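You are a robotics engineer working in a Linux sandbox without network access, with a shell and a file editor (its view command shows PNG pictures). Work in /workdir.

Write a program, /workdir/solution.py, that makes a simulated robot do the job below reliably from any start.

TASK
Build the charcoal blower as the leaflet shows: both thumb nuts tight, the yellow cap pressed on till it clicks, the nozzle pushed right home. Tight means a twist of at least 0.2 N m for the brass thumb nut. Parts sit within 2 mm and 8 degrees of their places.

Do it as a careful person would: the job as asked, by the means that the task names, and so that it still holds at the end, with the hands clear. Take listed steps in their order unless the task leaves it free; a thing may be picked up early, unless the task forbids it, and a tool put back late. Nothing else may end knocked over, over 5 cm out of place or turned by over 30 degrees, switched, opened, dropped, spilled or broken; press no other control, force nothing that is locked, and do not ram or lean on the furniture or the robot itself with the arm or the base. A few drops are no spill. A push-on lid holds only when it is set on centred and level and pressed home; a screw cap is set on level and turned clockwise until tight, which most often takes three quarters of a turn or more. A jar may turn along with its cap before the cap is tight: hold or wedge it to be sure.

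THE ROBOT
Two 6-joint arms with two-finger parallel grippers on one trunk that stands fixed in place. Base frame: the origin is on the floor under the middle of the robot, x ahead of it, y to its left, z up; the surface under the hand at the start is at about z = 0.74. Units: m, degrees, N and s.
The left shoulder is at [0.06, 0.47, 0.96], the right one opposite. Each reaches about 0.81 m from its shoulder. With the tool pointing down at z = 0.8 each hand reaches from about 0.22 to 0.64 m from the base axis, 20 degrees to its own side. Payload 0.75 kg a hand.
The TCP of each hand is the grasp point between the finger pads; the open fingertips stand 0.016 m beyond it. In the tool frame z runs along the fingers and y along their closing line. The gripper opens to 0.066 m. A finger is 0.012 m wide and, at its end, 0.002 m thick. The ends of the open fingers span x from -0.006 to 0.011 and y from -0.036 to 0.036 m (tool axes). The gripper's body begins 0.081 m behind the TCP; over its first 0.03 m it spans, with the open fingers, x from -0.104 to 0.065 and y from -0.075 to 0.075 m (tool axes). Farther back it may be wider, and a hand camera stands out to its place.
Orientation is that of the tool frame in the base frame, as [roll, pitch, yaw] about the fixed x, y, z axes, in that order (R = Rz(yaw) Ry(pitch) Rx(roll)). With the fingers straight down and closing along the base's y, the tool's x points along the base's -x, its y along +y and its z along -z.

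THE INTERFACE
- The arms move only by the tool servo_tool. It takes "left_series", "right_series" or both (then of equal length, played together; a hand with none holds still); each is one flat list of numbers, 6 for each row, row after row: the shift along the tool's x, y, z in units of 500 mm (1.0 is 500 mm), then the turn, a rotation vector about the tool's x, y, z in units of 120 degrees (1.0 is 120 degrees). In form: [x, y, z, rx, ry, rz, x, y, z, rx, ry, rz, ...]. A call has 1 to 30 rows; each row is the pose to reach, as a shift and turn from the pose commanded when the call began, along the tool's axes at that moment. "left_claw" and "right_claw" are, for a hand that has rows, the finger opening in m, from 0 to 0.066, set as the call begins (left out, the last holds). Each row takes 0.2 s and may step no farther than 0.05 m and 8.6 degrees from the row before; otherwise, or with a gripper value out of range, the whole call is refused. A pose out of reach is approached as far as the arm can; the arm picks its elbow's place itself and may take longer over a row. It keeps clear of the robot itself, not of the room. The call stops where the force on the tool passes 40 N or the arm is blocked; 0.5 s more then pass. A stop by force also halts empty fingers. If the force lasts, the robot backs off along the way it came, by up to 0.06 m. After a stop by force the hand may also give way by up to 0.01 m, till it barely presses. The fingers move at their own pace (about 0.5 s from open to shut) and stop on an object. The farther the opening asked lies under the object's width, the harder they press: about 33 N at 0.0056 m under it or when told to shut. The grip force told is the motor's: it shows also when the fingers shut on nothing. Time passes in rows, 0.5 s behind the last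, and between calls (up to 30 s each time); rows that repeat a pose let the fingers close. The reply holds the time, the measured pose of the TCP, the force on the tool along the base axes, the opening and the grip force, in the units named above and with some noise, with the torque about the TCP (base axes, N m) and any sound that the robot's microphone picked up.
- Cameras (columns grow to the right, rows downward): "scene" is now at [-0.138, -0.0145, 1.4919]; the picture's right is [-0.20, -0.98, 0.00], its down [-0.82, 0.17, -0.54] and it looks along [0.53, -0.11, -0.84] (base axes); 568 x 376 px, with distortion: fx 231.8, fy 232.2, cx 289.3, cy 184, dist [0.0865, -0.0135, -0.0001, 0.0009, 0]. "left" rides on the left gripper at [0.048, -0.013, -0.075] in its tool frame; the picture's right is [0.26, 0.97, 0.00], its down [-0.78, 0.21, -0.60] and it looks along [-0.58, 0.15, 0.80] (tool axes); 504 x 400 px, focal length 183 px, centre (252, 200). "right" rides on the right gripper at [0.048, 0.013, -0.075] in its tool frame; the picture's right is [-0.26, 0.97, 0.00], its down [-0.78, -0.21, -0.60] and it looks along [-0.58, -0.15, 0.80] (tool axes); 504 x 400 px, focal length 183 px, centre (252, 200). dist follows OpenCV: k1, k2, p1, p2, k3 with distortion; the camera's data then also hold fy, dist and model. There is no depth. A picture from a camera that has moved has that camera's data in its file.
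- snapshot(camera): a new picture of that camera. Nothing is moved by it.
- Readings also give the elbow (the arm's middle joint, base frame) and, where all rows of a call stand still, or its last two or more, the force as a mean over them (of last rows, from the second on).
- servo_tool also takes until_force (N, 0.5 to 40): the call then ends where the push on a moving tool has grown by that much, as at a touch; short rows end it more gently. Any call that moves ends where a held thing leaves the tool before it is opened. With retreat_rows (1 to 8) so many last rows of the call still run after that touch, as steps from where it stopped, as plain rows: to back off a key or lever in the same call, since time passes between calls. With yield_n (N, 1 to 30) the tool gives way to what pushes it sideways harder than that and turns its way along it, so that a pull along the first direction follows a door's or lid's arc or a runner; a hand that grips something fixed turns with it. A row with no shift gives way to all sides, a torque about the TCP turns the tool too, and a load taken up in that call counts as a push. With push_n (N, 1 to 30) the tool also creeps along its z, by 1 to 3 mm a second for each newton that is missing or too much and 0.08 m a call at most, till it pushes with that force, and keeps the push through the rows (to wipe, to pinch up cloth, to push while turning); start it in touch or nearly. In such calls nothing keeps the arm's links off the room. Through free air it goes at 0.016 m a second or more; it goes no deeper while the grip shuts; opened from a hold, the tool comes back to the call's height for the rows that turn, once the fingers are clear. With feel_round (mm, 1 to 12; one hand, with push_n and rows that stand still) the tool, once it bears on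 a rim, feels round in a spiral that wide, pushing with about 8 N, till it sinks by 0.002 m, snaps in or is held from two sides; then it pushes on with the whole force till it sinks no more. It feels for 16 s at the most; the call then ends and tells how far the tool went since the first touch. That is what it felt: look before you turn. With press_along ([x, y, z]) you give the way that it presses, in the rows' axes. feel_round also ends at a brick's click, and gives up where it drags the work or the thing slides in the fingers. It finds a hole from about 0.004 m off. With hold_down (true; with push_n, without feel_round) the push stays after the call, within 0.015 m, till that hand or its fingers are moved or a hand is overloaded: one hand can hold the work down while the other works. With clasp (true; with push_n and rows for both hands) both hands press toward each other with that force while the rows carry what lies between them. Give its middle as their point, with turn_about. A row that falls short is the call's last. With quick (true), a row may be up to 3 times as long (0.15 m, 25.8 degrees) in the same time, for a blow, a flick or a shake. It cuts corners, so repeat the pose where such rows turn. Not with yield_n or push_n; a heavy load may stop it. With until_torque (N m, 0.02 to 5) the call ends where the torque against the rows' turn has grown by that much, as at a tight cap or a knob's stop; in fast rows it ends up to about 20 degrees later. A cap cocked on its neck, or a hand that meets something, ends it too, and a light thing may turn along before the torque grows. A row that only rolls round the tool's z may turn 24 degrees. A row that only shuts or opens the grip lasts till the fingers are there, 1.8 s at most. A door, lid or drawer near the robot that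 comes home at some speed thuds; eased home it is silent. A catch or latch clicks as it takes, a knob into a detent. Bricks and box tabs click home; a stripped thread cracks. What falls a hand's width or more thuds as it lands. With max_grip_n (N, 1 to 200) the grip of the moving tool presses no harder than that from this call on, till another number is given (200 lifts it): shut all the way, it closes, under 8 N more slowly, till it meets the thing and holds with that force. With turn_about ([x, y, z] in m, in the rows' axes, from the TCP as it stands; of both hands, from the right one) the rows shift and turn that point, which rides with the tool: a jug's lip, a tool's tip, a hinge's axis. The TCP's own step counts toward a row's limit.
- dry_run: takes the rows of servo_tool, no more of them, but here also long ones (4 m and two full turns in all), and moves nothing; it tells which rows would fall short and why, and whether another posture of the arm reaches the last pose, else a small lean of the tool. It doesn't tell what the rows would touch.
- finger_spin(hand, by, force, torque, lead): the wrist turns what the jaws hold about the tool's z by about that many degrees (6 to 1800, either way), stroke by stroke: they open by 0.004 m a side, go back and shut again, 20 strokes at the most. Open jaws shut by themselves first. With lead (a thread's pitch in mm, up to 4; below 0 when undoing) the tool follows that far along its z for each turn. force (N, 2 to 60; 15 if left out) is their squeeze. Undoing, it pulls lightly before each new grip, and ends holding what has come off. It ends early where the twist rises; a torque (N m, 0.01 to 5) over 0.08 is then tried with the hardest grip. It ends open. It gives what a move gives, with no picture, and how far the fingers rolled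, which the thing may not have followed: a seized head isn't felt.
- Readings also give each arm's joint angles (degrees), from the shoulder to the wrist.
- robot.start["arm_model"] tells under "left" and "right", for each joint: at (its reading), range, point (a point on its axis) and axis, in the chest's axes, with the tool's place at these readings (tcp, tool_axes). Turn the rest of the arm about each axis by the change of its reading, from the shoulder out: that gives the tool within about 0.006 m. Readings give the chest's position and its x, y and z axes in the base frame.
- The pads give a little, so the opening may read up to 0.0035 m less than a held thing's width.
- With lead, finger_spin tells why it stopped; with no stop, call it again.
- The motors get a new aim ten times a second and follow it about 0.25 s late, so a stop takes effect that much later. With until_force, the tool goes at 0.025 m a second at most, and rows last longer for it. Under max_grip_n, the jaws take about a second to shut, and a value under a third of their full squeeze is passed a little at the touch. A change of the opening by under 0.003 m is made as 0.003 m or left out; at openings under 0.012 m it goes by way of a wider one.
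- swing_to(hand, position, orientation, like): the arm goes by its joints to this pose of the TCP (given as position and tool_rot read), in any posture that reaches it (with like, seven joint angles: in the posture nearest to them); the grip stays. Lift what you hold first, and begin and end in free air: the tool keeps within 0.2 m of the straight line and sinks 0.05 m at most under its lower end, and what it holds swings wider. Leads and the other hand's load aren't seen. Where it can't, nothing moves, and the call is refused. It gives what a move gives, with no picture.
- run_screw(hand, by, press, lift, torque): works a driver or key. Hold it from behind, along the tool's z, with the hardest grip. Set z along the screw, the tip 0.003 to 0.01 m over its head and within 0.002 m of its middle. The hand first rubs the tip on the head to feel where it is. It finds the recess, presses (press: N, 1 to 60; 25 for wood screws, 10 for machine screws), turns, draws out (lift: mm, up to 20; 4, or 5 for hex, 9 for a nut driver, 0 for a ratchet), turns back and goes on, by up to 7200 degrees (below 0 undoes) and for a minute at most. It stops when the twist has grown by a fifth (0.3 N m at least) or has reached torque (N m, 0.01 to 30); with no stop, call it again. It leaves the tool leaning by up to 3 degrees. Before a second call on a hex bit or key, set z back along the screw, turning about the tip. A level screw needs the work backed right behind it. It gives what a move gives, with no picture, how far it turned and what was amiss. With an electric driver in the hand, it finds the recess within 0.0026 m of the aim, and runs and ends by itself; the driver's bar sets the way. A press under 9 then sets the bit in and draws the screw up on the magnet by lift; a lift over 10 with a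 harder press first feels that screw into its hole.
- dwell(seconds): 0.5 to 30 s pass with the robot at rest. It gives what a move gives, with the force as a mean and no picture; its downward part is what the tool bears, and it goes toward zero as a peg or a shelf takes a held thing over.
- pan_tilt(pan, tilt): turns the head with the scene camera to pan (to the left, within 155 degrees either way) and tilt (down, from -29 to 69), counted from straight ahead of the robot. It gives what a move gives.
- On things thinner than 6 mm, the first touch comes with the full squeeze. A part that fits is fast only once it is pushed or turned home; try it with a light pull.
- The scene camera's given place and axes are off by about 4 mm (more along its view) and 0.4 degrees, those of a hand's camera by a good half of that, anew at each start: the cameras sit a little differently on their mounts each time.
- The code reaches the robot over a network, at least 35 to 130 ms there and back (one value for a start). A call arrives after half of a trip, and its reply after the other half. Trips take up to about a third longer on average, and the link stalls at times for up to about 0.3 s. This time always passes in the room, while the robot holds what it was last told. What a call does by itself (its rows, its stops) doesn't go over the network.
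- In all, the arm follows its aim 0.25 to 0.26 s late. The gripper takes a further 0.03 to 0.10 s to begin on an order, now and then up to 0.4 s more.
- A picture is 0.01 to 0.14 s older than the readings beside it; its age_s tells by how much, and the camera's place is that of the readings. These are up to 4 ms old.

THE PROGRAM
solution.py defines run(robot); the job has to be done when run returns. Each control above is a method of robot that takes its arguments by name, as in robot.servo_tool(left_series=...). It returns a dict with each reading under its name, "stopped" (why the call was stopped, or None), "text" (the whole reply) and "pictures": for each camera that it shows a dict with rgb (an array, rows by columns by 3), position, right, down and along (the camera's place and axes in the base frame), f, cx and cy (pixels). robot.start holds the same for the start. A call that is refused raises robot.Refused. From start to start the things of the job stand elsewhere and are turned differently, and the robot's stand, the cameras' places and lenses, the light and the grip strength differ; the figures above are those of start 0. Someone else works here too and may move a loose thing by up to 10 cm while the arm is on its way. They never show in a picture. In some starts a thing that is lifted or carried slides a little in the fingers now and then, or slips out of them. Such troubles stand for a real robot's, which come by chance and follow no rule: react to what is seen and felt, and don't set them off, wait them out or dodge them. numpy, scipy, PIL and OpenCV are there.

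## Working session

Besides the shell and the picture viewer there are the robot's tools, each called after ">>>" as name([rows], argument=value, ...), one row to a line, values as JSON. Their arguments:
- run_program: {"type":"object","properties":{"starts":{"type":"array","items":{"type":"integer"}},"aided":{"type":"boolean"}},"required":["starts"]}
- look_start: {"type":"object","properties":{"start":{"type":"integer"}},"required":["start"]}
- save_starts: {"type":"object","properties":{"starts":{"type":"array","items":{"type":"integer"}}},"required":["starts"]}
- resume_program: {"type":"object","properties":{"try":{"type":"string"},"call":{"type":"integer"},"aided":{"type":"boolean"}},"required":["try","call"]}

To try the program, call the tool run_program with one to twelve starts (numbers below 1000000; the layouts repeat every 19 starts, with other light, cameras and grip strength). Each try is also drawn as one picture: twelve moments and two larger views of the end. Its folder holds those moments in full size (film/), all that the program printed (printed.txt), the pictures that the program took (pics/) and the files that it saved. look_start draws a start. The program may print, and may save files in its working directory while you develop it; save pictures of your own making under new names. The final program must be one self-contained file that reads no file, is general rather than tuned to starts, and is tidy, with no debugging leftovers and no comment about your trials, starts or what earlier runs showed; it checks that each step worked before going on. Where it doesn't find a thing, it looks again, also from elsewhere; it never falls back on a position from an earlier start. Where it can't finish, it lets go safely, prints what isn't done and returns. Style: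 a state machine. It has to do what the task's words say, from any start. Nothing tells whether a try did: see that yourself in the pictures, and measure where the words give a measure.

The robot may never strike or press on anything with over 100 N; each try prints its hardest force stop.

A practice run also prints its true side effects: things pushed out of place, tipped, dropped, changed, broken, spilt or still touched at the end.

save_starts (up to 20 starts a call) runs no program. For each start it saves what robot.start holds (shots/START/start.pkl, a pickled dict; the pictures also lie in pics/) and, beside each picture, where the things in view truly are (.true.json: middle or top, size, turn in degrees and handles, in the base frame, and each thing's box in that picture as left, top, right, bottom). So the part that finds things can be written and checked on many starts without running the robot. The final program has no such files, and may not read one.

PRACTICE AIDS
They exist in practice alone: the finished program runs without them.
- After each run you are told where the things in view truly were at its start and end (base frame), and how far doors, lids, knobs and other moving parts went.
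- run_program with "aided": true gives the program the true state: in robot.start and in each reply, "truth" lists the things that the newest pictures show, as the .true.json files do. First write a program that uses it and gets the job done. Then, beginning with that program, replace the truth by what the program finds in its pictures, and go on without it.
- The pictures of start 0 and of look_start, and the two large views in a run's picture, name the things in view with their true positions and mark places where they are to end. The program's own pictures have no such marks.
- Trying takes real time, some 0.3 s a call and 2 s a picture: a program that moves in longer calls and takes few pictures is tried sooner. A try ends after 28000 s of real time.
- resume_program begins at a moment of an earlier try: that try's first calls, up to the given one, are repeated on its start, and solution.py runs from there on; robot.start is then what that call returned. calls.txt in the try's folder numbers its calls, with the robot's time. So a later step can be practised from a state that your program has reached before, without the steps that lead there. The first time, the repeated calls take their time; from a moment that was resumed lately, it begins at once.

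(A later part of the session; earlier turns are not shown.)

```bash
cd /workdir && cat src/50_sight.py
```

```text
# ---------------------------------------------------------------- seeing the parts

TABLE = 0.74
TABLE_DEPTH = (0.175, 0.80)
KIT_WIDTH = np.array([-0.53, 0.485])
FRESH = spread(np.array([15, 15, 0.2]), np.array([0.2, 0.2, 4]))
FRESHLY_TIPPED = spread(np.array([15, 15, 0.7]), np.array([2, 2, 7]))
FALLEN = spread(np.array([15, 15, 13]), np.array([12, 12, 18]))
NUDGE = spread(np.array([8, 8, 0]), np.array([0, 0, 7]))
SLIDE = spread(np.array([3, 0, 4]), np.array([0, 6, 0]))
PLAY = spread(np.array([0, 0, 3]), np.array([0, 0, 10]))


class Part(Node):
    """A part of the kit. One that has fallen or gone missing is astray: it may lie in any way."""

    def __init__(self, kind):
        super().__init__()
        self.kind, self.name, self.period, self.bar = kind, kind.name, kind.period, kind.bar
        self.shape, self.tints = kind.make_shape(), [list(TINTS).index(t) for t in kind.tints]
        corners = self.shape.corners
        self.middle = np.array([*self.shape.points[:, :2].mean(0), corners[:, 2].max() / 2])
        self.radius = float(np.linalg.norm(corners[:, :2] - self.middle[:2], axis=1).max())
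        self.surface = self.shape.surface()
        self.known, self.astray, self.match, self.hint, self.searches = False, False, None, None, 0

    @property
    def centre(self):
        return apply(self.world, self.middle)

    @property
    def once_seen(self):
        return self.world[2, 3] > TABLE / 2

    @property
    def lying(self):
        return self.known and self.parent is None

    @property
    def tipped(self):
        return self.lying and tilt_of(self.world) > 20

    @property
    def tilts(self):
        return (0,) + self.kind.tipped * self.astray

    def resting(self, tilt, spot, facing=0.0):
        """The part's pose when it lies tilted toward one side, counted from the table under a spot of it."""
        axes = turn("z", facing) @ turn("y", tilt) @ turn("z", -facing)
        return pose((*-(axes @ spot)[:2], -(self.shape.corners @ axes[2]).min()), axes)

    def lose(self, easing=0.03):
        """Seek the part anew, and ask a little less of its match."""
        self.known, self.astray, self.bar = False, True, max(self.bar - easing, self.kind.bar - 0.15)

    def footprint(self, place=None):
        return apply(self.world if place is None else place, self.shape.corners)[:, :2]

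    def area(self, place, focal):
        """How many pixels the part would cover at this pose if nothing hid it."""
        seen = apply(place, self.shape.corners)
        flat = seen[:, :2] / np.maximum(seen[:, 2:], 1e-3)
        low, size = flat.min(0), np.ptp(flat, axis=0)
        rays = np.c_[low + size * (np.mgrid[0:20, 0:20].reshape(2, -1).T + 0.5) / 20, np.ones(400)]
        return 1 + (~unhidden(rays * seen[:, 2].max(), [(self.shape, place, 0.0)])).mean() * size.prod() * focal ** 2


class Sight:
    """Keeps track of the parts, and of the arms' errors, by the hands' pictures."""

    def __init__(self, belief, arms):
        self.belief, self.arms = belief, arms
        self.parts = [belief.reset(Part(kind), spread(1, 1)) for kind in KIT]
        self.wood, self.width, self.oriented = {}, None, set()
        self.finger_bars = {arm: [0.82, 0.8, 0.75, 0.6] for arm in arms}

    def look(self, arm, picture):
        """Take in a picture: follow the known parts that it shows and seek those that are lost."""
        view = View(picture)
        view.camera, view.explained = arm.camera, np.zeros(view.rgb.shape[:2], bool)
        view.hands = [(fingers_shape(a.gap), a.tool) for a in self.arms]
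        if self.finger_bars[arm] and arm.gap > OPEN - 0.5 * MM:
            self.find_fingers(view, arm, self.finger_bars[arm].pop(0))
        self.read_colours(view, arm)
        for part in self.parts:
            part.match = self.follow(view, part) if part.known and self.heeds(view, part) else None
        self.discover(view)
        for part in self.parts:
            if part.astray and not part.known:
                self.rummage(view, part)
        self.mark_out()
        return view

    def heeds(self, view, part):
        """The small round parts look much alike, so a camera takes its bearings from the case first."""
        return part.period or view.camera in self.oriented

    def mark_out(self):
        """The kit is laid out round the case. What lies farther off belongs to other work."""
        if self.width is None and self.parts[0].known:
            self.width = self.parts[0].world[1, 3] + KIT_WIDTH
            for part in self.parts:
                part.known = part.known and self.width[0] < part.centre[1] < self.width[1]

    def screens(self, view, part=None):
        into = inverse(view.camera.world)
        screens = [(shape, into @ node.world, 1.2 * MM) for shape, node in view.hands]
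        if part is None:
            return screens
        here = part.centre - view.camera.world[:3, 3]
        for other in self.parts:
            there = other.centre - view.camera.world[:3, 3]
            apart = norm(np.cross(here, there)) / norm(here)
            if other.known and other is not part and apart < 1.5 * (part.radius + other.radius) + 20 * MM:
                screens.append((other.shape, into @ other.world, 0.3 * MM))
        return screens

    def find_fingers(self, view, arm, bar):
        """The fingers' edges tell how the camera sits on its mount."""
        expected = inverse(arm.camera.local)
        doubt = self.belief.doubt(arm.tool, arm.camera) + np.diag(spread(0.4, 0.1) ** 2)
        size = np.sqrt(np.diag(doubt)[:3])
        guesses = [expected @ pose(size * (x, y, z)) for x in range(-2, 3) for y in range(-2, 3) for z in range(-3, 4)]
        shape = fingers_shape(arm.gap)
        best = max((Match(view, shape, [], guess, expected, doubt, (4, 3, 2, 1.5)) for guess in guesses),
                   key=lambda match: match.support)
        if best.support > bar:
            self.belief.update(arm.tool, arm.camera, best.step, doubt, best.doubt)

    def read_colours(self, view, arm):
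        """Mark where the table may show, and give each pixel the tint that is nearest to it."""
        pixels = np.mgrid[0:view.size[1]:4, 0:view.size[0]:4][::-1].reshape(2, -1).T
        spots = self.on_table(view, pixels)
        free = unhidden(view.rays(pixels), [(s, p, 2.5 * MM) for s, p, _ in self.screens(view)])
        for axis, (low, high) in enumerate((TABLE_DEPTH, KIT_WIDTH if self.width is None else self.width)):
            free &= (spots[:, axis] > low) & (spots[:, axis] < high)
        coarse = free.reshape(-1, math.ceil(view.size[0] / 4)).astype(np.uint8)
        view.table = cv2.resize(coarse, tuple(view.size), interpolation=cv2.INTER_NEAREST) > 0
        colours = view.colours[view.table][:, :2]
        woody = colours[(np.abs(colours - self.wood.get(arm, (0.16, -0.32))) < (0.13, 0.18)).all(1)]
        if len(woody) > 8000 or arm not in self.wood:
            self.wood[arm] = np.median(woody, 0) if len(woody) else np.array([0.16, -0.32])
        own = (view.colours[..., :2] - self.wood[arm]).astype(np.float32)
        view.tints = np.argmin([(own[..., 0] - a) ** 2 + 0.4 * (own[..., 1] - b) ** 2 for a, b in TINTS.values()], 0)
        light = np.median(view.colours[view.table][:, 2]) if view.table.any() else math.inf
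        view.bare = view.table & (view.tints == 0) & (view.colours[..., 2] > light - 0.6)

    @staticmethod
    def on_table(view, pixels, height=0.0):
        camera = view.camera.world
        rays = view.rays(pixels) @ camera[:3, :3].T
        return camera[:3, 3] + rays * (TABLE + height - camera[2, 3]) / np.minimum(rays[..., 2:], -1e-6)

    def fit(self, view, part):
        """The part's best match within what is doubted of its pose, or None if too little of it shows."""
        expected = inverse(view.camera.world) @ part.world
        middle = apply(expected, part.middle)
        if middle[2] < 0.03 or norm(middle) > 0.6:
            return None
        scale, screens = view.focal / middle[2], self.screens(view, part)
        size, outline = part.radius * scale, Outline(view, part.shape, expected, screens)
        if outline.extent < max(25.0, 1.5 * size):
            return None
        depth = expected[:3, :3].T @ middle * 0.25 / size
        doubt = self.belief.doubt(part, view.camera)
        doubt += np.diag(np.r_[np.ones(3) * 0.2 / scale, np.array([0.4, 0.4, 0.15]) / size] ** 2)
        doubt[:3, :3] += np.outer(depth, depth)
        reaches = (4, 3, 2, 1.5) if size > 25 else (2.5, 2, 1.5)
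        best = max((Match(view, part.shape, screens, guess, expected, doubt, reaches)
                    for guess in [expected] + outline.likely_poses(doubt)),
                   key=lambda match: match.support - 0.003 * match.surprise ** 2)
        best.mask = silhouette(view, part.shape, best.place, screens)
        core = cv2.erode(best.mask, np.ones((3, 3))) > 0
        coloured = np.isin(view.tints[core], part.tints).sum() / (core.sum() + 1)
        best.colour = min(1.0, coloured / 0.55) if part.kind.shiny else coloured
        best.share = best.mask.sum() / part.area(best.place, view.focal)
        best.good = best.support > max(0.3, 0.6 - 0.4 * best.colour) and best.surprise < 6
        best.premise = part.local, self.belief.cov.copy()
        return best

    def accept(self, view, part, match):
        part.local, self.belief.cov = match.premise
        self.belief.update(part, view.camera, match.step, match.prior, match.doubt)
        view.explained |= grown(match.mask, 3)
        if part.name == "case":
            self.oriented.add(view.camera)
        return match

    def follow(self, view, part):
        """Correct a known part's pose. One that fits badly may have been nudged, have slid, or be gone."""
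        match, held = self.fit(view, part), any(part.parent is arm.tool for arm in self.arms)
        if not match:
            return None
        premise = match.premise
        if held or (match.support < 0.6 or not match.good) and match.share > 0.4:
            if held:
                self.belief.loosen(part, SLIDE, axes=inverse(part.local) @ pose(PAD))
            else:
                self.belief.jog(part, NUDGE if part.lying else PLAY)
            moved = self.fit(view, part)
            if moved.good and moved.support > (max(0.45, match.support + 0.12) if match.good else 0.45):
                match = moved
        if part.lying and match.share > 0.7:
            near = norm(match.place[:3, 3]) < 0.2
            if part.name != "case" and near and (part.period or part.astray):
                match = self.best_turn(view, part, match, 4)
            elif part.name == "case" and match.support < 0.62 and not self.laden(part):
                match = self.best_turn(view, part, match, 20)
            gone = match.support < 0.35 and view.bare[match.mask > 0].mean() > 0.6
            if gone or near and match.support < part.bar - 0.07:
                part.lose()
        part.local, self.belief.cov = premise
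        return self.accept(view, part, match) if match.good and part.known else None

    def laden(self, part):
        return any(other.parent is part for other in self.parts)

    def best_turn(self, view, part, match, reach):
        """Tell apart the ways of lying that may have looked much the same at first."""
        for other in self.lay(view, part, apply(view.camera.world @ match.place, part.middle), reach, part.tilts):
            if other.good and other.evidence > match.evidence + 0.025 * match.outline.extent:
                match = other
        return match

    def discover(self, view):
        """Give each patch of colour that no part explains to the lost part that fits it best.
        Where that isn't well enough, the patch is only noted as a place to look at."""
        for tint in sorted({part.tints[0] for part in self.parts if not part.known}):
            lost = [part for part in self.parts if not part.known and part.tints[0] == tint]
            for patch in patches(view, tint, cut_too=any(part.searches or part.once_seen for part in lost)):
                trials = []
                for part in (part for part in lost if not part.known and self.heeds(view, part)):
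                    last = part.local
                    trials += self.try_patch(view, part, patch)
                    part.local = last
                if trials:
                    (sure, _), part, match = max(trials, key=first)
                    if sure:
                        self.welcome(view, part, match)
                    elif match.support > part.bar - 0.2:
                        part.hint = view.camera.world @ match.place

    def welcome(self, view, part, match):
        part.known, part.match, part.searches, part.hint = True, self.accept(view, part, match), 0, None

    def try_patch(self, view, part, patch):
        """The ways in which the part explains the patch, as ((sure, merit), part, match)."""
        spot = self.on_table(view, np.argwhere(patch).mean(0)[::-1], part.middle[2] * (1.6 if part.kind.shiny else 0.5))
        guess = inverse(view.camera.world) @ level(*(spot - part.middle)[:2], TABLE)
        size = part.radius * view.focal / apply(guess, part.middle)[2]
        laden, trials = self.laden(part), []
        fills = patch.sum() / part.area(guess, view.focal)
        if size < min(6.5, 0.6 * part.radius / MM) or not (0.1 if laden or part.kind.shiny else 0.2) < fills < 2:
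            return trials
        reach = round(3 + (0.6 if laden else 0.35) * size)
        matches = list(self.lay(view, part, spot, reach, part.tilts if size > 10 else (0,)))
        top = max((match.support for match in matches if match.colour > 0.5 and match.share > 0.5), default=0)
        for match in matches:
            inner, outer = grown(match.mask, 2), grown(match.mask, 4)
            covered = (patch & inner).sum() / patch.sum()
            alone = laden or match.share > 0.75 and (view.tints[outer & ~inner] == 0).mean() > 0.4
            if alone and covered > 0.9 and match.colour > 0.5 and match.support > top - 0.1:
                trials.append(((match.support > part.bar, match.support * covered * (1 + match.colour)), part, match))
        return trials

    def rummage(self, view, part):
        """Seek a part that may lean on another or lie on top of it."""
        last, matches = part.local, []
        others = [other.footprint() for other in self.parts if other is not part and other.once_seen]
        for spot in self.hiding_places(view, part):
            part.local = level(*spot, yaw_of(last)) @ part.resting(0, part.middle)
            if min(gap_between(other, part.footprint()) for other in others) < 0.02:
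                self.belief.jog(part, FALLEN, keep=0.0)
                matches += filter(None, [self.fit(view, part)])
        for match in sorted(matches, key=lambda match: -match.support * match.colour)[:4]:
            part.local = view.camera.world @ match.place
            self.belief.jog(part, FALLEN / 3, keep=0.0)
            matches += filter(None, [self.fit(view, part)])
        part.local = last
        for match in sorted(matches, key=lambda match: -match.support):
            if match.support > part.bar and self.may_lie(view, part, match):
                return self.welcome(view, part, match)

    def hiding_places(self, view, part):
        """Spots in near view where a fallen part may be: round its last place, and at patches of its colour."""
        heights, into = (0.012, 0.04, 0.068), inverse(view.camera.world)
        spots = [(*(part.centre[:2] + (x, y)), TABLE + z)
                 for x, y, z in itertools.product((-0.04, 0, 0.04), (-0.04, 0, 0.04), heights)]
        for patch, z in itertools.product(patches(view, part.tints[0], cut_too=False), heights):
            x, y, _ = self.on_table(view, np.argwhere(patch).mean(0)[::-1], z + part.middle[2] / 2)
            if 0.2 < patch.sum() / part.area(into @ level(x, y, TABLE + z), view.focal) < 2:
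                spots.append((x, y, TABLE + z))
        return [spot for spot, seen in zip(spots, apply(into, spots))
                if norm(seen) < 0.3 and (np.abs(view.project(seen) - view.centre) < view.centre - 30).all()]

    def may_lie(self, view, part, match):
        """Whether the match shows enough of the part's colour, above the table and apart from all others."""
        place = view.camera.world @ match.place
        apart = min(norm(apply(place, part.middle) - other.centre) for other in self.parts if other.known)
        lowest = apply(place, part.shape.corners)[:, 2].min()
        return match.share > 0.6 and match.colour > 0.6 and apart > 0.012 and lowest > TABLE - 5 * MM

    def lay(self, view, part, spot, reach, tilts):
        """Set the part afresh on the table, within reach pixels of a spot and turned in the few ways
        that lay it best on edges. Yields its match for each."""
        into, screens = inverse(view.camera.world), self.screens(view)
        middle = apply(into, (*spot[:2], TABLE + part.middle[2]))
        blur = float(np.clip(round(part.radius * view.focal / middle[2] / 40), 1, 3))
        for tilt in tilts:
            rest, scored = part.resting(tilt, part.middle), []
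            for yaw in range(0, 360, 10) if tilt % 180 else range(0, part.period or 1, 3 if part.period < 360 else 5):
                outline = Outline(view, part.shape, into @ level(*spot[:2], TABLE, yaw) @ rest, screens)
                score, shift = outline.best_shift(blur, reach)
                x, y, _ = self.on_table(view, view.project(middle) + shift, part.middle[2])
                scored.append((score, level(x, y, TABLE, yaw) @ rest))
            peaks = [entry for k, entry in enumerate(scored)
                     if entry[0] >= max(scored[k - 1][0], scored[(k + 1) % len(scored)][0])]
            for _, part.local in sorted(peaks, key=first, reverse=True)[:3]:
                self.belief.jog(part, FRESHLY_TIPPED if tilt % 180 else FRESH, keep=0.0)
                if match := self.fit(view, part):
                    yield match


def grown(mask, pixels):
    return cv2.dilate(mask.astype(np.uint8), np.ones((2 * pixels + 1, 2 * pixels + 1))) > 0


def patches(view, tint, cut_too):
    """The unexplained patches of a tint on the table, the largest first; then, if asked, their pieces between edges."""
    areas = [(view.tints == tint) & view.table]
    if cut_too:
        areas.append(areas[0] & (np.max(view.edge_maps(0), 0) < 0.5))
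    for area in areas:
        area = cv2.morphologyEx((area & ~view.explained).astype(np.uint8), cv2.MORPH_OPEN, np.ones((3, 3)))
        count, labels, stats, _ = cv2.connectedComponentsWithStats(area)
        for k in sorted(range(1, count), key=lambda k: -stats[k, cv2.CC_STAT_AREA]):
            patch = (labels == k) & ~view.explained
            rim = grown(patch, 3) & ~patch
            if patch.any() and view.table[rim].mean() > 0.65 and (view.tints[rim] == 0).mean() > 0.1:
                yield patch
```

```bash
cd /workdir && cat src/60_plan.py src/70_hands.py
```

```text
# ---------------------------------------------------------------- choosing grips and places

APPROACH = 0.07
LEANS = (0, 12, 22, 30, 38, 45, 52)
RIGHTING_LEANS = range(-150, 151, 15)
ANY_WAY = range(0, 360, 15)
ROBOT_FRONT = [(0.155, y, z) for y in np.arange(-0.6, 0.6, 0.02) for z in (0.80, 0.825, 0.85, 0.872)]


def either_way(*facings):
    return [facing + half for facing in facings for half in (0, 180)]


class Handle(NamedTuple):
    """Where a part is gripped, in mm: the spot between the pads, its width, and the ways the hand may face.
    A rough one serves only to move the part on the table. At a square one the hand may lean across the part's
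    flat sides, with its closing line kept as square to them as it goes."""
    spot: tuple
    width: float
    facings: list
    play: float = 14
    rough: bool = False
    square: bool = False


HANDLES = {
    "case": [Handle((*polar(57.5, a), 27), 5, either_way(a + 90), 16)
             for a in (35, 55, 75, 95, 115, 168, 178, 188, 262, 275)]
    + [Handle((82.2, y, 22), 7.3, either_way(90), 14, True) for y in (-38, 38)],
    "bush": [Handle((0, 0, 5.3), 16, ANY_WAY)],
    "fan": [Handle((0, 0, 34), 22.8, ANY_WAY)],
    "plate": [Handle((*TALL_AXLE, 8.5), 14, ANY_WAY), Handle((*SHORT_AXLE, 11), 7.9, ANY_WAY, 18, True)],
    "nut": [Handle((0, 0, 8.5), 25.4, ANY_WAY)],
    "cream gear": [Handle((0, 0, 14), 22.8, ANY_WAY)],
    "red gear": [Handle((0, 0, 14), 16.2, either_way(0, 90)),
                 Handle((0, 0, 14), 16.2, either_way(-25, 25, 65, 115), 22, True)],
    "crank": [Handle((0, 0, 4.8), 31.8, either_way(-20, 0, 20)), Handle((55.2, 0, 20), 18, ANY_WAY, 14, True)],
    "cap": [Handle((0, 0, 7), 22.2, ANY_WAY)],
    "nozzle": [Handle((38, 0, 17), 35, either_way(0), 18)]
    + [Handle((x, 0, 17), 35, either_way(-70, -50, -35, 35, 50, 70, 90), 27, True, True) for x in (20, 40)],
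}
RIGHTING_HANDLES = {**HANDLES, "cream gear": [Handle((0, 0, 4.4), 51.7, ANY_WAY)],
                    "red gear": [Handle((0, 0, 4.4), 60, ANY_WAY)]}


class Grip:
    """One way for an arm to hold a part; tool is the tool's pose in the part's frame."""

    def __init__(self, arm, part, handle, facing, lean):
        self.arm, self.part, self.facing, self.lean = arm, part, facing, lean
        self.spot, self.width = np.array(handle.spot) * MM, handle.width * MM
        self.opening, self.rough = min(OPEN, self.width + handle.play * MM), handle.rough
        self.least, self.round = max(self.width - 5 * MM, self.width / 2), handle.facings is ANY_WAY
        axes, self.skew = pointing_down(facing, lean), 0.0
        if handle.square:
            axes = axes @ turn("z", wrap(heading((axes[1, 1], -axes[1, 0])), 180))
            self.skew = abs(math.degrees(math.asin(axes[1, 2])))
            lowest = ((hand_shape(self.opening).corners - PAD) @ axes[2]).min()
            self.spot[2] = max(self.spot[2], 2.5 * MM - lowest)
        self.tool = pose(self.spot, axes) @ pose(-PAD)

    def askew(self, place):
        """By how much the hand faces away from straight out from its shoulder."""
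        return wrap(yaw_of(place) + self.facing - heading(apply(place, self.spot) - self.arm.shoulder))

    def turned(self, place, degrees):
        """The part's pose, turned about the gripped spot."""
        return place @ pose(self.spot, turn("z", degrees)) @ pose(-self.spot)


def at_height(tool, height):
    return shifted(tool, (height - tool[2, 3]) * UP)


def backed_off(tool, distance):
    return tool @ pose((0, 0, -distance))


DIRECTIONS = np.array([polar(1, a) for a in range(0, 360, 10)]).T


def gap_between(first, second):
    """The gap between the convex outlines of two sets of points on the table."""
    return float(((second @ DIRECTIONS).min(0) - (first @ DIRECTIONS).max(0)).max())


class Planner:
    PARKING = [(x, y) for x in np.arange(0.27, 0.56, 0.02) for y in np.arange(-0.44, 0.40, 0.02)]

    def __init__(self, arms, parts):
        self.arms, self.parts = arms, parts
        self.span, self.mishaps = (-0.2, 0.2), []

    def obstacles(self, left_out=None):
        """Points on the robot and on all parts that stand in the room, but for one and what is mounted on it."""
        moving = [arm.tool for arm in self.arms] + [left_out]
        return np.vstack([ROBOT_FRONT] + [apply(part.world, part.surface) for part in self.parts
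                                          if part.known and not any(link in moving for link in part.chain())])

    @staticmethod
    def clearance(tool, opening, points):
        local = apply(inverse(tool), points)
        return hand_shape(round(opening, 3)).distance(local[(np.abs(local[:, :2]) < 0.14).all(1)])

    def cost(self, grip, place, points):
        """How awkward the grip is with its part at this place; infinite if it can't be had.
        Poses that have led to a mishap count as more awkward, so that another one gets its turn."""
        tool = place @ grip.tool
        q = grip.arm.joints_for(tool)
        if not within_reach(q, np.array([5, 0.7, 2, 8, 10, 8])) or abs(grip.askew(place)) > 140:
            return math.inf
        if not within_reach(grip.arm.joints_for(backed_off(tool, APPROACH)), 1):
            return math.inf
        own = self.clearance(tool, grip.opening, apply(place, grip.part.surface))
        room = min(self.clearance(backed_off(tool, d), grip.opening, points) for d in (0, APPROACH / 2, APPROACH))
        lowest = apply(tool, hand_shape(grip.opening).corners)[:, 2].min()
        if own < 0 or room < 1 * MM or lowest < TABLE - 1.5 * MM:
            return math.inf
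        strain = (q[3] / 60) ** 2 + (q[5] / 90) ** 2 + max(0, 45 - q[2]) / 6 + max(0, q[1] - 60) / 3
        strain += max(0, abs(grip.askew(place)) - 100) / 10 + max(0, 30 - q[4]) / 6
        for arm, there in self.mishaps:
            apart = twist_between(tool, there)
            strain += 2 * (arm is grip.arm and norm(apart[:3]) < 0.08 and norm(apart[3:]) < 0.35)
        return abs(grip.lean) / 15 + grip.skew / 5 + 2 * grip.rough + strain + max(0, 12 - room / MM) / 2

    def grips(self, part, places, leans, rough=True):
        """The grips that can hold the part at one of the places, as (cost, grip, place), the best first."""
        points, handles, rated = self.obstacles(part), HANDLES[part.name], []
        if part.tipped:
            handles, leans = [handle._replace(rough=True) for handle in RIGHTING_HANDLES[part.name]], RIGHTING_LEANS
        if part.name == "case":
            points = np.vstack([points] + [apply(places[0] @ inverse(part.world) @ other.world, other.surface)
                                           for other in self.parts if part in other.chain()[1:]])
        for grip in (Grip(arm, part, handle, facing, lean) for arm in self.arms for handle in handles
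                     for facing in handle.facings for lean in leans if rough or not handle.rough):
            cost, place = min(((self.cost(grip, place, points), place) for place in places), key=first)
            if cost < math.inf:
                rated.append((cost, grip, place))
        return sorted(rated, key=first)

    def best_of(self, rated, place, points):
        """Of these grips, the one that also serves best at another place, with the summed cost."""
        best = math.inf, None, None
        for cost, grip, goal in rated:
            if cost < best[0]:
                best = min(best, (cost + self.cost(grip, place, points), grip, goal), key=first)
        return best

    def drawing(self, part, goal):
        """The best grip to slide the part to the goal: one on the side that leads; or None."""
        way = heading(goal[:3, 3] - part.world[:3, 3]) - yaw_of(part.world)
        rated = [(cost + abs(wrap(heading(grip.spot) - way)) / 10, grip, place)
                 for cost, grip, place in self.grips(part, [part.world], LEANS)]
        return self.best_of(rated, goal, self.obstacles(part))[1]

    def parking(self, part, keep_free, onward=None):
        """A grip and a free place for the part, where one of the onward grips can take it; or None.
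        A tipped part is set down as upright as the hand can lean, and falls the rest of the way."""
        points = self.obstacles(part)
        others = [other.footprint() for other in self.parts if other.lying and other is not part]
        across = np.vstack(others + [part.footprint()])[:, 1]
        self.span = min(self.span[0], across.min()), max(self.span[1], across.max())
        takers = {grip.arm for _, grip, _ in onward} if onward else self.arms
        firsts = {arm: (0, arm.held) for arm in self.arms if arm.held}
        for cost, grip, _ in [] if firsts else self.grips(part, [part.world], LEANS):
            firsts.setdefault((grip.arm, grip.lean), (cost, grip))
        offers = []
        for cost, grip in firsts.values():
            start = apply(part.world, grip.spot)[:2]
            for spot in self.PARKING:
                reach = min(norm(spot - arm.shoulder[:2]) for arm in takers)
                if 0.3 < reach < 0.535:
                    worth = cost + 8 * norm(spot - start) + 25 * max(0, reach - 0.49)
                    offers += [(worth + abs(askew) / 40, grip, spot, askew) for askew in (0, -40, 40, -80, 80)]
        best = math.inf, None
        steepest, most_tilt = ((-50, 65), 72) if part.radius > 0.02 else ((-35, max(LEANS)), 100)
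        for worth, grip, spot, askew in sorted(offers, key=first):
            if worth > best[0] - 0.5:
                break
            yaw = heading(spot - grip.arm.shoulder[:2]) + askew - grip.facing
            tilt = grip.lean - np.clip(grip.lean, *steepest)
            place = level(*spot, TABLE, yaw) @ part.resting(tilt, grip.spot, grip.facing)
            footprint = part.footprint(place)
            low, high = footprint.min(0), footprint.max(0)
            if low[0] < 0.24 or low[1] < self.span[0] or high[1] > self.span[1] or abs(tilt) > most_tilt:
                continue
            room = min(gap_between(footprint, other) for other in others + keep_free)
            total = worth + self.cost(grip, place, points) + max(0, 0.04 - room) * 100 if room > 0.02 else math.inf
            if total < best[0] and onward:
                total += (self.best_of(onward, place, points)[0] - onward[0][0]) / 2
            best = min(best, (total, (grip, place)), key=first)
        return best[1]

    def viewpoint(self, spot, distance, aside):
        """An arm, and a free pose from which its hand points at a spot from about this distance; or None."""
        points, arms = self.obstacles(), sorted(self.arms, key=lambda arm: norm(arm.shoulder - spot))
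        for more, arm, lean in itertools.product((0, 0.03, 0.07), arms, LEANS):
            tool = backed_off(pose(spot, pointing_down(heading(spot - arm.shoulder) + aside, lean)), distance + more)
            if within_reach(arm.joints_for(tool), 8) and self.clearance(tool, OPEN, points) > 0.025:
                return arm, tool
        return None

    def passing_height(self, arm, start, end):
        """The lowest height at which the hand, with what it holds, passes from over start to over end."""
        points, shape = self.obstacles(), None
        height = max(start[2, 3], end[2, 3])
        if arm.held:
            shape = Shape().hull(apply(arm.held.part.local, arm.held.part.shape.corners) / MM)
        while height < TABLE + 0.2:
            ends = [at_height(tool, height) for tool in (start, end)]
            count = 2 + round(norm(ends[1][:3, 3] - ends[0][:3, 3]) / 0.02 + norm(twist_between(*ends)[3:]) / 0.3)
            path = [sweep(arm.side, *ends, k / count) for k in range(1, count)]
            if all(self.clearance(tool, arm.gap, points) > 0.015
                   and not (shape and shape.distance(apply(inverse(tool), points)) < 0.015) for tool in path):
                break
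            height += 0.015
        return height

# ---------------------------------------------------------------- handling the parts

class Hands:
    """Looking, taking, carrying and putting down."""

    def __init__(self, robot):
        self.belief = Belief()
        self.rig = Rig(robot, self.belief)
        self.sight = Sight(self.belief, self.rig.arms)
        self.parts = self.sight.parts
        self.planner = Planner(self.rig.arms, self.parts)

    def look(self, arm):
        self.sight.look(arm, self.rig.call("snapshot", camera=arm.side)["pictures"][arm.side])

    def look_at(self, part, place, aside):
        """Look from near by at a place where the part may be."""
        spot = (*apply(place, part.middle)[:2], TABLE + part.middle[2])
        if view := self.planner.viewpoint(np.array(spot), 0.1 + part.middle[2], aside):
            self.travel(*view, claw=OPEN)
            self.look(view[0])

    @staticmethod
    def over_table(arm, inward, reach, height, lean=0.0):
        bearing = -math.copysign(inward, arm.shoulder[1])
        return pose((*(arm.shoulder[:2] + polar(reach, bearing)), TABLE + height), pointing_down(bearing, lean))

    def home(self, arm):
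        return self.over_table(arm, 0, 0.28, 0.22)

    def rest(self, arm):
        if norm(arm.pose[:3, 3] - self.home(arm)[:3, 3]) > 0.05:
            self.travel(arm, self.home(arm), claw=OPEN, alone=False)
            arm.anchor()

    def travel(self, arm, target, claw=None, alone=True):
        """Rise, pass over the parts, and come down to the target."""
        if alone:
            self.rest(self.rig.other(arm))
        here = arm.pose
        height = self.planner.passing_height(arm, here, target)
        arm.go(at_height(here, height), at_height(target, height), target, pace=0.025 if arm.held else 0.045, claw=claw)

    def reach(self, grip):
        """Bring the open fingers round the part, looking again on the way down."""
        arm, part = grip.arm, grip.part
        planned = part.world

        def target():
            yaw = yaw_of(inverse(planned) @ part.world)
            return grip.turned(part.world, (0 if grip.round else wrap(yaw, part.period or 360)) - yaw) @ grip.tool

        self.travel(arm, backed_off(target(), APPROACH), claw=OPEN)
        self.belief.jog(part, spread(np.array([2, 2, 0]), np.array([0, 0, 3])))
        for distance, claw in ((0.03, grip.opening), (0.0, None)):
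            self.look(arm)
            if not part.match:
                part.known = not part.lying and part.known
                raise Setback(f"the {part.name} doesn't show where it was")
            change = twist_between(planned @ grip.tool, target())
            if norm(change[:3]) > 0.02 or norm(change[3:]) > 0.35:
                raise Setback(f"the {part.name} lies elsewhere")
            if self.planner.clearance(target(), grip.opening, self.planner.obstacles(part)) < -1 * MM:
                raise Setback(f"something lies in the way to the {part.name}")
            arm.go(backed_off(target(), distance + 3 * MM), pace=0.012, claw=claw)
            arm.settle(backed_off(target(), distance), PAD, within=1.0 * MM)
            if norm(twist_between(arm.pose, backed_off(target(), distance))[:3]) > 8 * MM:
                raise Setback(f"the hand doesn't get to the {part.name}")

    def take(self, grip):
        arm, part = grip.arm, grip.part
        self.reach(grip)
        arm.grip(0.0)
        if not grip.least < arm.gap < max(grip.width + 3 * MM, grip.rough * grip.opening):
            part.known = False
            raise Setback(f"the fingers missed the {part.name}")
        arm.held = grip
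        self.belief.attach(part, arm.tool)
        part.local = shifted(part.local, (0, -apply(part.local, grip.spot)[1], 0))
        tilting = 1 + grip.skew / 2
        self.belief.loosen(part, spread(np.array([1, 1, 0.4]), np.array([tilting, tilting, 12 if grip.rough else 3])))

    @staticmethod
    def lift(arm):
        arm.go(shifted(arm.pose, 0.015 * UP), pace=0.008)

    @staticmethod
    def tool_for(arm, place):
        """The tool's pose that brings the held part to this place."""
        return place @ inverse(arm.held.part.local)

    def let_go(self, arm):
        """Open the fingers, leave the part on the table under them, and look where it stands."""
        grip, part, arm.held = arm.held, arm.held.part, None
        dropped = arm.gap < grip.least or tilt_of(part.world) > 20
        self.belief.attach(part, None)
        part.local = level(*part.world[:2, 3], TABLE, yaw_of(part.world))
        self.belief.reset(part, spread(np.array([5, 5, 0.2]), np.array([0.2, 0.2, 5])))
        if dropped:
            part.lose(easing=0)
        arm.grip(grip.opening)
        arm.go(backed_off(arm.pose, 0.05), pace=0.015)
        self.look(arm)

    def put_down(self, grip, place):
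        arm = grip.arm
        self.travel(arm, shifted(place @ grip.tool, 0.02 * UP))
        self.look(arm)
        if tilt_of(place) < 1:
            place = grip.turned(place, yaw_of(grip.part.world) - yaw_of(place))
        arm.go(self.tool_for(arm, shifted(place, 4 * MM * UP)), pace=0.012)
        arm.go(self.tool_for(arm, shifted(place, -1.5 * MM * UP)), pace=0.003)
        self.let_go(arm)

    def move(self, grip, place):
        self.take(grip)
        self.lift(grip.arm)
        self.put_down(grip, place)

    def draw(self, grip, place):
        """Slide a part over the table."""
        arm = grip.arm
        self.take(grip)
        start, end = arm.pose, at_height(place @ grip.tool, arm.pose[2, 3])
        with arm.in_touch():
            arm.go(*(moved_by(start, twist_between(start, end) * k / 8) for k in range(1, 9)), pace=0.015)
            for _ in range(4):
                if norm(twist_between(arm.pose, end)[:3]) > 4 * MM:
                    arm.lean_on(end)
        self.let_go(arm)
```

```bash
cd /workdir && cat src/80_job.py
```

```text
# ---------------------------------------------------------------- the job

WORK_PLACE = level(0.31, -0.01, TABLE, 6)
SHAKEN = spread(np.array([1, 1, 0]), np.array([0, 0, 1]))
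HOVER, PECK, SEATED = 4 * MM, 8 * MM, 2 * MM
TIGHT, STROKE, ROLL_PAD = 0.2, 250, np.array([1.5, 0.0, 12.0]) * MM
TOUR = ((10, 0.24, 10), (55, 0.28, 10), (55, 0.42, 15), (30, 0.42, 15), (5, 0.40, 15), (10, 0.52, 25), (35, 0.53, 25))


class Step(NamedTuple):
    """A part goes on its base, to a seat (mm and degrees). Coming along its way, it meets its pin so far (rise)
    before the seat. Some parts are then made fast, by the state named."""
    part: str
    base: str
    seat: tuple
    rise: float
    fasten: str = ""
    way: tuple = (0, 0, 1)
    leans: tuple = (0,)

    def place(self, distance=0.0):
        return level(*np.array(self.seat[:3]) * MM + distance * np.array(self.way), self.seat[3])


STEPS = (Step("bush", "case", (0, 0, 4.8, 0), 54.7 * MM),
         Step("fan", "case", (0, 0, 14.8, -90), 44.7 * MM),
         Step("plate", "case", (0, 0, 40.3, 0), 15.6 * MM),
         Step("nut", "case", (*STUDS[0], 43.8, 0), 12.1 * MM, "screw"),
         Step("nut", "case", (*STUDS[1], 43.8, 0), 12.1 * MM, "screw"),
         Step("cream gear", "plate", (*SHORT_AXLE, 6, -90), 21.7 * MM),
         Step("red gear", "plate", (*TALL_AXLE, 17.6, -90), 32.0 * MM),
         Step("crank", "red gear", (0, 0, 9.2, 0), 11.6 * MM),
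         Step("cap", "plate", (*TALL_AXLE, 39.8, 0), 9.8 * MM, "press"),
         Step("nozzle", "case", (-40, -84.8, 2, -90), 25.3 * MM, "push_home", (0, -1, 0), (12, 22, 30)))


class Job(Hands):
    """The state machine: each state is a method that gives the next state's name."""

    PATIENCE = 80

    def __init__(self, robot):
        super().__init__(robot)
        self.case, self.state = self.named("case")[0], "begin"
        self.done, self.effort, self.misses = 0, 0, 0
        self.grip, self.seat, self.fast, self.idle_twist = None, None, False, 0.1

    def run(self):
        while self.state:
            self.advance()

    def advance(self):
        self.effort += 1
        state = self.state if self.effort <= self.PATIENCE else "finish"
        try:
            self.state = getattr(self, state)()
        except Exception as trouble:
            print(f"Setback in {state}: {trouble}.")
            self.state = None if state == "finish" else "recover"

    # What the step at hand is about

    def named(self, name):
        return [part for part in self.parts if part.name == name]

    @property
    def step(self):
        return STEPS[self.done]

    @property
    def base(self):
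        return self.named(self.step.base)[0]

    def wanted(self):
        """The part for this step. Of the nuts, the left one goes first, to the left stud."""
        return max((part for part in self.named(self.step.part) if part.lying), key=lambda p: p.centre[1], default=None)

    def missing(self):
        """The lost parts that are worth a search now."""
        needed = ["case"] + [self.step.part] * (not self.wanted())
        return [part for part in self.parts if not part.known and (part.name in needed or part.searches < 2)]

    def work_zone(self):
        """The outlines that have to stay free for the case and the nozzle."""
        places, nozzle = (self.case.world, WORK_PLACE), self.named("nozzle")[0]
        final = places[0] if self.case_in_place() else WORK_PLACE
        return [np.vstack([self.case.footprint(place) for place in (places[0], final)]),
                np.vstack([nozzle.footprint(final @ STEPS[-1].place(distance)) for distance in (0, 0.05)])]

    def case_in_place(self):
        miss, leeway = twist_between(WORK_PLACE, self.case.world), 1.7 if self.done else 1.0
        return norm(miss[:2]) < 0.025 * leeway and abs(miss[5]) < math.radians(14) * leeway

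    def in_the_way(self):
        spared, zone = (self.case, self.wanted() if self.case_in_place() else None), self.work_zone()
        return [part for part in self.parts if part.lying and part not in spared
                and min(gap_between(outline, part.footprint()) for outline in zone) < 0.015]

    def blower_shows(self):
        """Whether the last picture showed the case or what the earlier steps have put on it."""
        return any(part.match for part in self.parts if self.case in part.chain() and part is not self.grip.part)

    def confirm_blower(self):
        if not self.blower_shows():
            self.case.known = False
            raise Setback("the case doesn't show where it was")

    def goal(self, distance):
        """The tool's pose with the held part so far from its seat. A level way is entered from above."""
        step, arm = self.step, self.grip.arm
        lift = max(0.0, distance - step.rise - HOVER) * (1 - step.way[2])
        place = self.base.world @ shifted(self.seat, distance * np.array(step.way) + lift * UP)
        tool = self.tool_for(arm, place)
        if not self.grip.part.period:
            tool = self.tool_for(arm, place @ level(0, 0, 0, yaw_of(place @ self.grip.tool) - yaw_of(tool)))
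        return tool

    def offset(self):
        """How far the part is from its seat: along its way, and off it."""
        offset = (inverse(self.base.world) @ self.grip.part.world)[:3, 3] - self.seat[:3, 3]
        return float(offset @ self.step.way), norm(np.cross(offset, self.step.way))

    def on_pin(self, leeway):
        distance, off = self.offset()
        return distance < self.step.rise + leeway and off < HOVER

    def leave(self, distance):
        """Let go of the held part, which now rests on its base so far from its seat."""
        step, part, arm = self.step, self.grip.part, self.grip.arm
        self.belief.attach(part, self.base)
        turned = wrap(yaw_of(part.local) - step.seat[3], part.period or 360)
        part.local = step.place(distance) @ level(0, 0, 0, turned)
        self.belief.reset(part, spread(0.3 + np.array(step.way) ** 2, np.array([1.0, 1.0, 4])))
        self.belief.loosen(self.case, SHAKEN)
        arm.held, self.fast = None, not step.fasten
        arm.grip(self.grip.opening)

    def park(self, part, onward=None):
        """Move the part to a free place, if it can be got at."""
        plan = self.planner.parking(part, self.work_zone(), onward)
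        return self.move(*plan) if plan else self.make_room(part)

    def make_room(self, part):
        """Move a neighbour away from the part: a loose one, or else the case."""
        around = (part.footprint()[:, None] + 0.05 * DIRECTIONS.T).reshape(-1, 2)
        gaps = [(gap_between(around, other.footprint()), other) for other in self.parts
                if other.lying and other not in (part, self.case)]
        for gap, other in sorted(gaps, key=first):
            if gap < 0.02 and (plan := self.planner.parking(other, self.work_zone() + [around])):
                return self.move(*plan)
        if part is not self.case and gap_between(around, self.case.footprint()) < -0.03:
            away = heading(self.case.world[:3, 3] - part.centre)
            place = shifted(self.case.world, (*polar(0.05, away), 0))
            if norm((place - WORK_PLACE)[:2, 3]) < 0.09 and (grip := self.planner.drawing(self.case, place)):
                return self.draw(grip, place)
        self.effort += self.PATIENCE // 4
        part.known = part is self.case
        raise Setback(f"the {part.name} can't be got at")

    # States: finding the parts and making room

    def begin(self):
        for arm in self.rig.arms:
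            self.sight.look(arm, self.rig.robot.start["pictures"][arm.side])
        for arm in self.rig.arms:
            arm.swing(arm.aim(arm.joints_for(self.home(arm))))
        return "search"

    def take_stock(self):
        if self.done == len(STEPS):
            return "finish"
        if self.case.known and self.grip and self.grip.part.parent is self.base:
            return "check"
        if self.missing():
            return "search"
        if self.in_the_way():
            return "clear_way"
        return "fetch" if self.case_in_place() else "draw_case"

    def search(self):
        """Look over the table, first where the missing parts were, and each time from other places."""
        missing = self.missing()
        rounds = max((part.searches for part in missing), default=0)
        if rounds >= 4:
            return "finish"
        aside, height = ((0, 0.16), (12, 0.135), (-6, 0.19), (6, 0.135))[rounds]
        for part in missing:
            for place in (part.world if part.once_seen else None, part.hint):
                if not part.known and place is not None:
                    self.look_at(part, place, 5 * aside)
        last = missing[0].centre if missing else np.zeros(3)
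        for arm in sorted(self.rig.arms, key=lambda arm: norm(arm.shoulder - last)):
            views = [self.over_table(arm, inward + aside, reach, height, lean) for inward, reach, lean in TOUR]
            for view in sorted(views, key=lambda view: norm(apply(view, (0, 0, height)) - last)):
                if self.done + self.effort > 2 and not self.missing():
                    return "take_stock"
                self.travel(arm, view, claw=OPEN)
                self.look(arm)
        for part in self.missing():
            part.searches += 1
            part.lose()
        return "take_stock"

    def clear_way(self):
        self.park(min(self.in_the_way(), key=lambda part: part.centre[0]))
        return "take_stock"

    def draw_case(self):
        """Slide the case to where both hands can work on it from straight above."""
        grip = self.planner.drawing(self.case, WORK_PLACE)
        if grip:
            self.draw(grip, WORK_PLACE)
        else:
            self.make_room(self.case)
        return "take_stock"

    # States: mounting a part

    def fetch(self):
        part, step = self.wanted(), self.step
        if part.tipped:
            self.park(part)
            return "take_stock"
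        seats = [self.base.world @ step.place() @ level(0, 0, 0, yaw) for yaw in range(0, 360, part.period or 15)]
        onward = self.planner.grips(part, seats, step.leans, rough=False)
        if not onward:
            return "draw_case"
        _, grip, place = self.planner.best_of(onward, part.world, self.planner.obstacles(part))
        if not grip:
            self.park(part, onward)
            return "take_stock"
        self.grip, self.seat, self.misses = grip, inverse(self.base.world) @ place, 0
        self.take(grip)
        if step.fasten and self.on_pin(-PECK / 2):
            self.leave(self.offset()[0])
            return "check"
        self.lift(grip.arm)
        return "line_up"

    def line_up(self):
        """Hold the part just before its pin, by what the camera sees of both."""
        arm, part, rise = self.grip.arm, self.grip.part, self.step.rise
        self.travel(arm, self.goal(rise + 0.025))
        self.belief.loosen(part, spread(0.5, 1.0))
        self.look(arm)
        if not part.match:
            raise Setback(f"the {part.name} doesn't show in the fingers")
        self.confirm_blower()
        arm.go(self.goal(rise + 2 * HOVER), pace=0.008)
        for looks in range(5):
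            self.look(arm)
            if looks > 1 and self.offset()[1] < 0.6 * MM:
                break
            arm.settle(self.goal(rise + HOVER), part.local[:3, 3])
        return "enter"

    def enter(self):
        """Move the part onto its pin; if it lands on the pin's end instead, line it up anew."""
        arm, step = self.grip.arm, self.step
        self.rig.heard = ""
        arm.go(self.goal(step.rise - PECK), pace=0.002)
        self.look(arm)
        if self.offset()[0] > step.rise - 3 * MM:
            arm.go(self.goal(step.rise + HOVER), pace=0.004)
            self.belief.loosen(self.case, SHAKEN)
            self.misses += 1
            if self.misses > 2:
                raise Setback(f"the {step.part} doesn't go on")
            return "line_up"
        if step.fasten in ("screw", "press"):
            self.leave(self.offset()[0])
            return "check"
        return "slide_on"

    def slide_on(self):
        """Move the part on to its seat, a little at a time. Where it sticks, ease it and turn it to and fro."""
        arm, part, seat = self.grip.arm, self.grip.part, self.seat
        twists = [0.0] + [degrees * 12 * MM / part.radius for degrees in (8, -8, 16, -16)]
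        while twists:
            distance = self.offset()[0]
            arm.go(self.goal(max(distance - PECK, -SEATED)), pace=0.003)
            if distance < PECK - SEATED or self.offset()[0] > distance - 3 * MM:
                self.look(arm)
                if self.offset()[0] < 0.75 * SEATED:
                    self.leave(0.0)
                    return "check"
                if self.offset()[0] > distance - 3 * MM:
                    self.seat = seat @ level(0, 0, 0, twists.pop(0))
                    arm.go(self.goal(self.offset()[0] + 1.5 * MM), pace=0.003)
        if self.offset()[0] > 2 * SEATED:
            raise Setback(f"the {part.name} sticks before its seat")
        self.leave(self.offset()[0])
        return "check"

    def check(self):
        """Look at the part on its base, from up to three sides, before making it fast or going on."""
        arm, part, step = self.grip.arm, self.grip.part, self.step
        arm.go(backed_off(arm.pose, 0.05), pace=0.015)
        self.look(arm)
        for aside in (-25, 25):
            if not (part.match and self.blower_shows()):
                axes = pointing_down(heading(part.centre - arm.shoulder) + aside)
                self.travel(arm, pose(part.centre + 0.075 * UP, axes) @ pose((0.015, 0, 0)), claw=OPEN)
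                self.look(arm)
        self.confirm_blower()
        distance, off = self.offset()
        if not part.match or off > 1.5 * SEATED or distance > (step.rise if step.fasten else SEATED):
            self.belief.attach(part, None)
            if not part.match:
                part.lose(easing=0)
            raise Setback(f"the {part.name} isn't in its place")
        if not self.fast or distance > SEATED:
            return step.fasten
        self.done, self.effort, self.grip = self.done + 1, 0, None
        return "take_stock"

    # States: making a part fast

    def regrip_nut(self):
        """Wind the open hand back, centre it on the nut, and shut it."""
        arm, nut = self.grip.arm, self.grip.part

        def target():
            return pose(apply(nut.world, (0, 0, 8.2 * MM)), pointing_down(yaw_of(arm.pose))) @ pose(-ROLL_PAD)

        arm.grip(self.grip.opening)
        if norm(target()[:3, 3] - arm.pose[:3, 3]) > 0.01:
            arm.go(shifted(target(), 0.025 * UP), shifted(target(), 2 * MM * UP), pace=0.012)
        arm.anchor()
        if arm.roll(-STROKE / 2 - arm.q[5], until_torque=0.3):
            raise Setback("a finger has caught on something")
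        self.belief.loosen(nut, spread(np.array([0, 0, 0.6]), 0))
        self.belief.loosen(self.case, SHAKEN)
        self.look(arm)
        arm.settle(target(), ROLL_PAD, within=1.0 * MM)
        arm.grip(0.0)
        if not self.grip.least < arm.gap < self.grip.width + 3 * MM:
            raise Setback("the fingers missed the nut")

    def screw(self):
        """Run the nut down in strokes, till the twist rises over what the wrist needs by itself.
        The hand bears down lightly until the thread has caught."""
        arm, running = self.grip.arm, []
        for stroke in range(14):
            self.regrip_nut()
            if stroke < 2 and self.offset()[0] > 2 * SEATED:
                arm.push(arm.pose, ROLL_PAD, -1.5 * UP)
            stopped = arm.roll(STROKE, pace=10, until_torque=0.15)
            if stopped or running and arm.twist > self.idle_twist + 0.1:
                return "tighten"
            running.append(arm.twist)
            self.idle_twist = np.median(running + [0.1])
        raise Setback("the nut doesn't run down")

    def tighten(self):
        """Turn the nut on by little steps till it has borne well over the twist asked; grip anew if the pads slip."""
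        arm, borne = self.grip.arm, 0.0
        for margin in (1.5, 1.5, 1.3, 1.15):
            self.regrip_nut()
            gap = arm.gap
            for _ in range(20):
                arm.roll(4, pace=2)
                twist = arm.twist - self.idle_twist
                borne = max(borne, twist)
                if twist > 1.75 * TIGHT or arm.gap < gap - 1.5 * MM:
                    break
            if borne > margin * TIGHT:
                self.fast = True
                arm.grip(self.grip.opening)
                return "check"
        return "screw"

    def clicked(self):
        return "snap" in self.rig.heard or "click" in self.rig.heard

    def press(self):
        """Press on the cap with the shut fingertips, ever harder, till it clicks."""
        arm, cap = self.grip.arm, self.grip.part
        target = pose(apply(cap.world, (0, 0, 15 * MM)), arm.pose[:3, :3]) @ pose(-FINGERTIPS)
        arm.go(shifted(target, 0.02 * UP), claw=0.0, pace=0.012)
        arm.go(shifted(target, HOVER * UP), pace=0.008)
        arm.settle(shifted(target, SEATED * UP), FINGERTIPS, within=1.0 * MM)
        with arm.in_touch():
            for force in range(2, 30, 3):
                arm.push(target, FINGERTIPS, -force * UP)
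                if self.clicked():
                    break
        if not self.clicked():
            raise Setback("the cap hasn't clicked")
        cap.local, self.fast = self.step.place(), True
        self.belief.reset(cap, spread(0.3, 1.0))
        arm.go(backed_off(arm.pose, 0.01), claw=OPEN, pace=0.008)
        return "check"

    def push_home(self):
        """Take the nozzle as it has settled, and push it up against the case."""
        arm, nozzle = self.grip.arm, self.grip.part
        self.reach(self.grip)
        arm.grip(0.0)
        if not self.grip.least < arm.gap < self.grip.width + 3 * MM:
            raise Setback("the fingers missed the nozzle")
        way = self.case.world[:3, :3] @ self.step.way
        with arm.in_touch():
            arm.go(shifted(arm.pose, -way * (max(self.offset()[0], 0) + HOVER)), pace=0.002)
            arm.grip(self.grip.opening)
        self.belief.loosen(self.case, 2 * SHAKEN)
        self.belief.loosen(nozzle, spread(np.array([1.5, 0, 0]), 0))
        self.fast = True
        return "check"

    # States: when something has gone wrong, and at the end

    def recover(self):
        """Free the hand that moved last. What it still holds is set aside; what it has lost is sought."""
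        arm = self.rig.moved
        self.planner.mishaps.append((arm, arm.pose))
        grip, mounting = arm.held, arm.held and arm.held is self.grip
        on_pin = mounting and self.on_pin(2 * HOVER)
        if not grip:
            arm.grip(arm.gap + 0.012)
            arm.go(at_height(arm.pose, min(arm.pose[2, 3] + 0.05, TABLE + 0.2)), pace=0.015)
            self.look(arm)
        elif arm.gap > grip.least and grip.part is not self.case:
            if on_pin:
                arm.go(self.goal(self.step.rise + 2 * HOVER), pace=0.004)
            plan = self.planner.parking(grip.part, self.work_zone())
            if not plan:
                return "finish"
            self.put_down(*plan)
        elif on_pin:
            self.leave(0.0)
        else:
            self.let_go(arm)
        return "take_stock"

    def finish(self):
        """Put down what is held, take both hands clear, and tell how far the job has got."""
        for arm in sorted(self.rig.arms, key=lambda arm: arm is not self.rig.moved):
            with contextlib.suppress(Setback):
                if arm.held:
                    self.rig.moved = arm
                    self.recover()
            with contextlib.suppress(Setback):
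                if arm.held:
                    self.let_go(arm)
            with contextlib.suppress(Setback):
                self.rest(arm)
        left = [step.part for step in STEPS[self.done:]]
        print(f"Not done: the {', the '.join(left)}." if left else "The blower is built.")
        return None


def run(robot):
    Job(robot).run()
```

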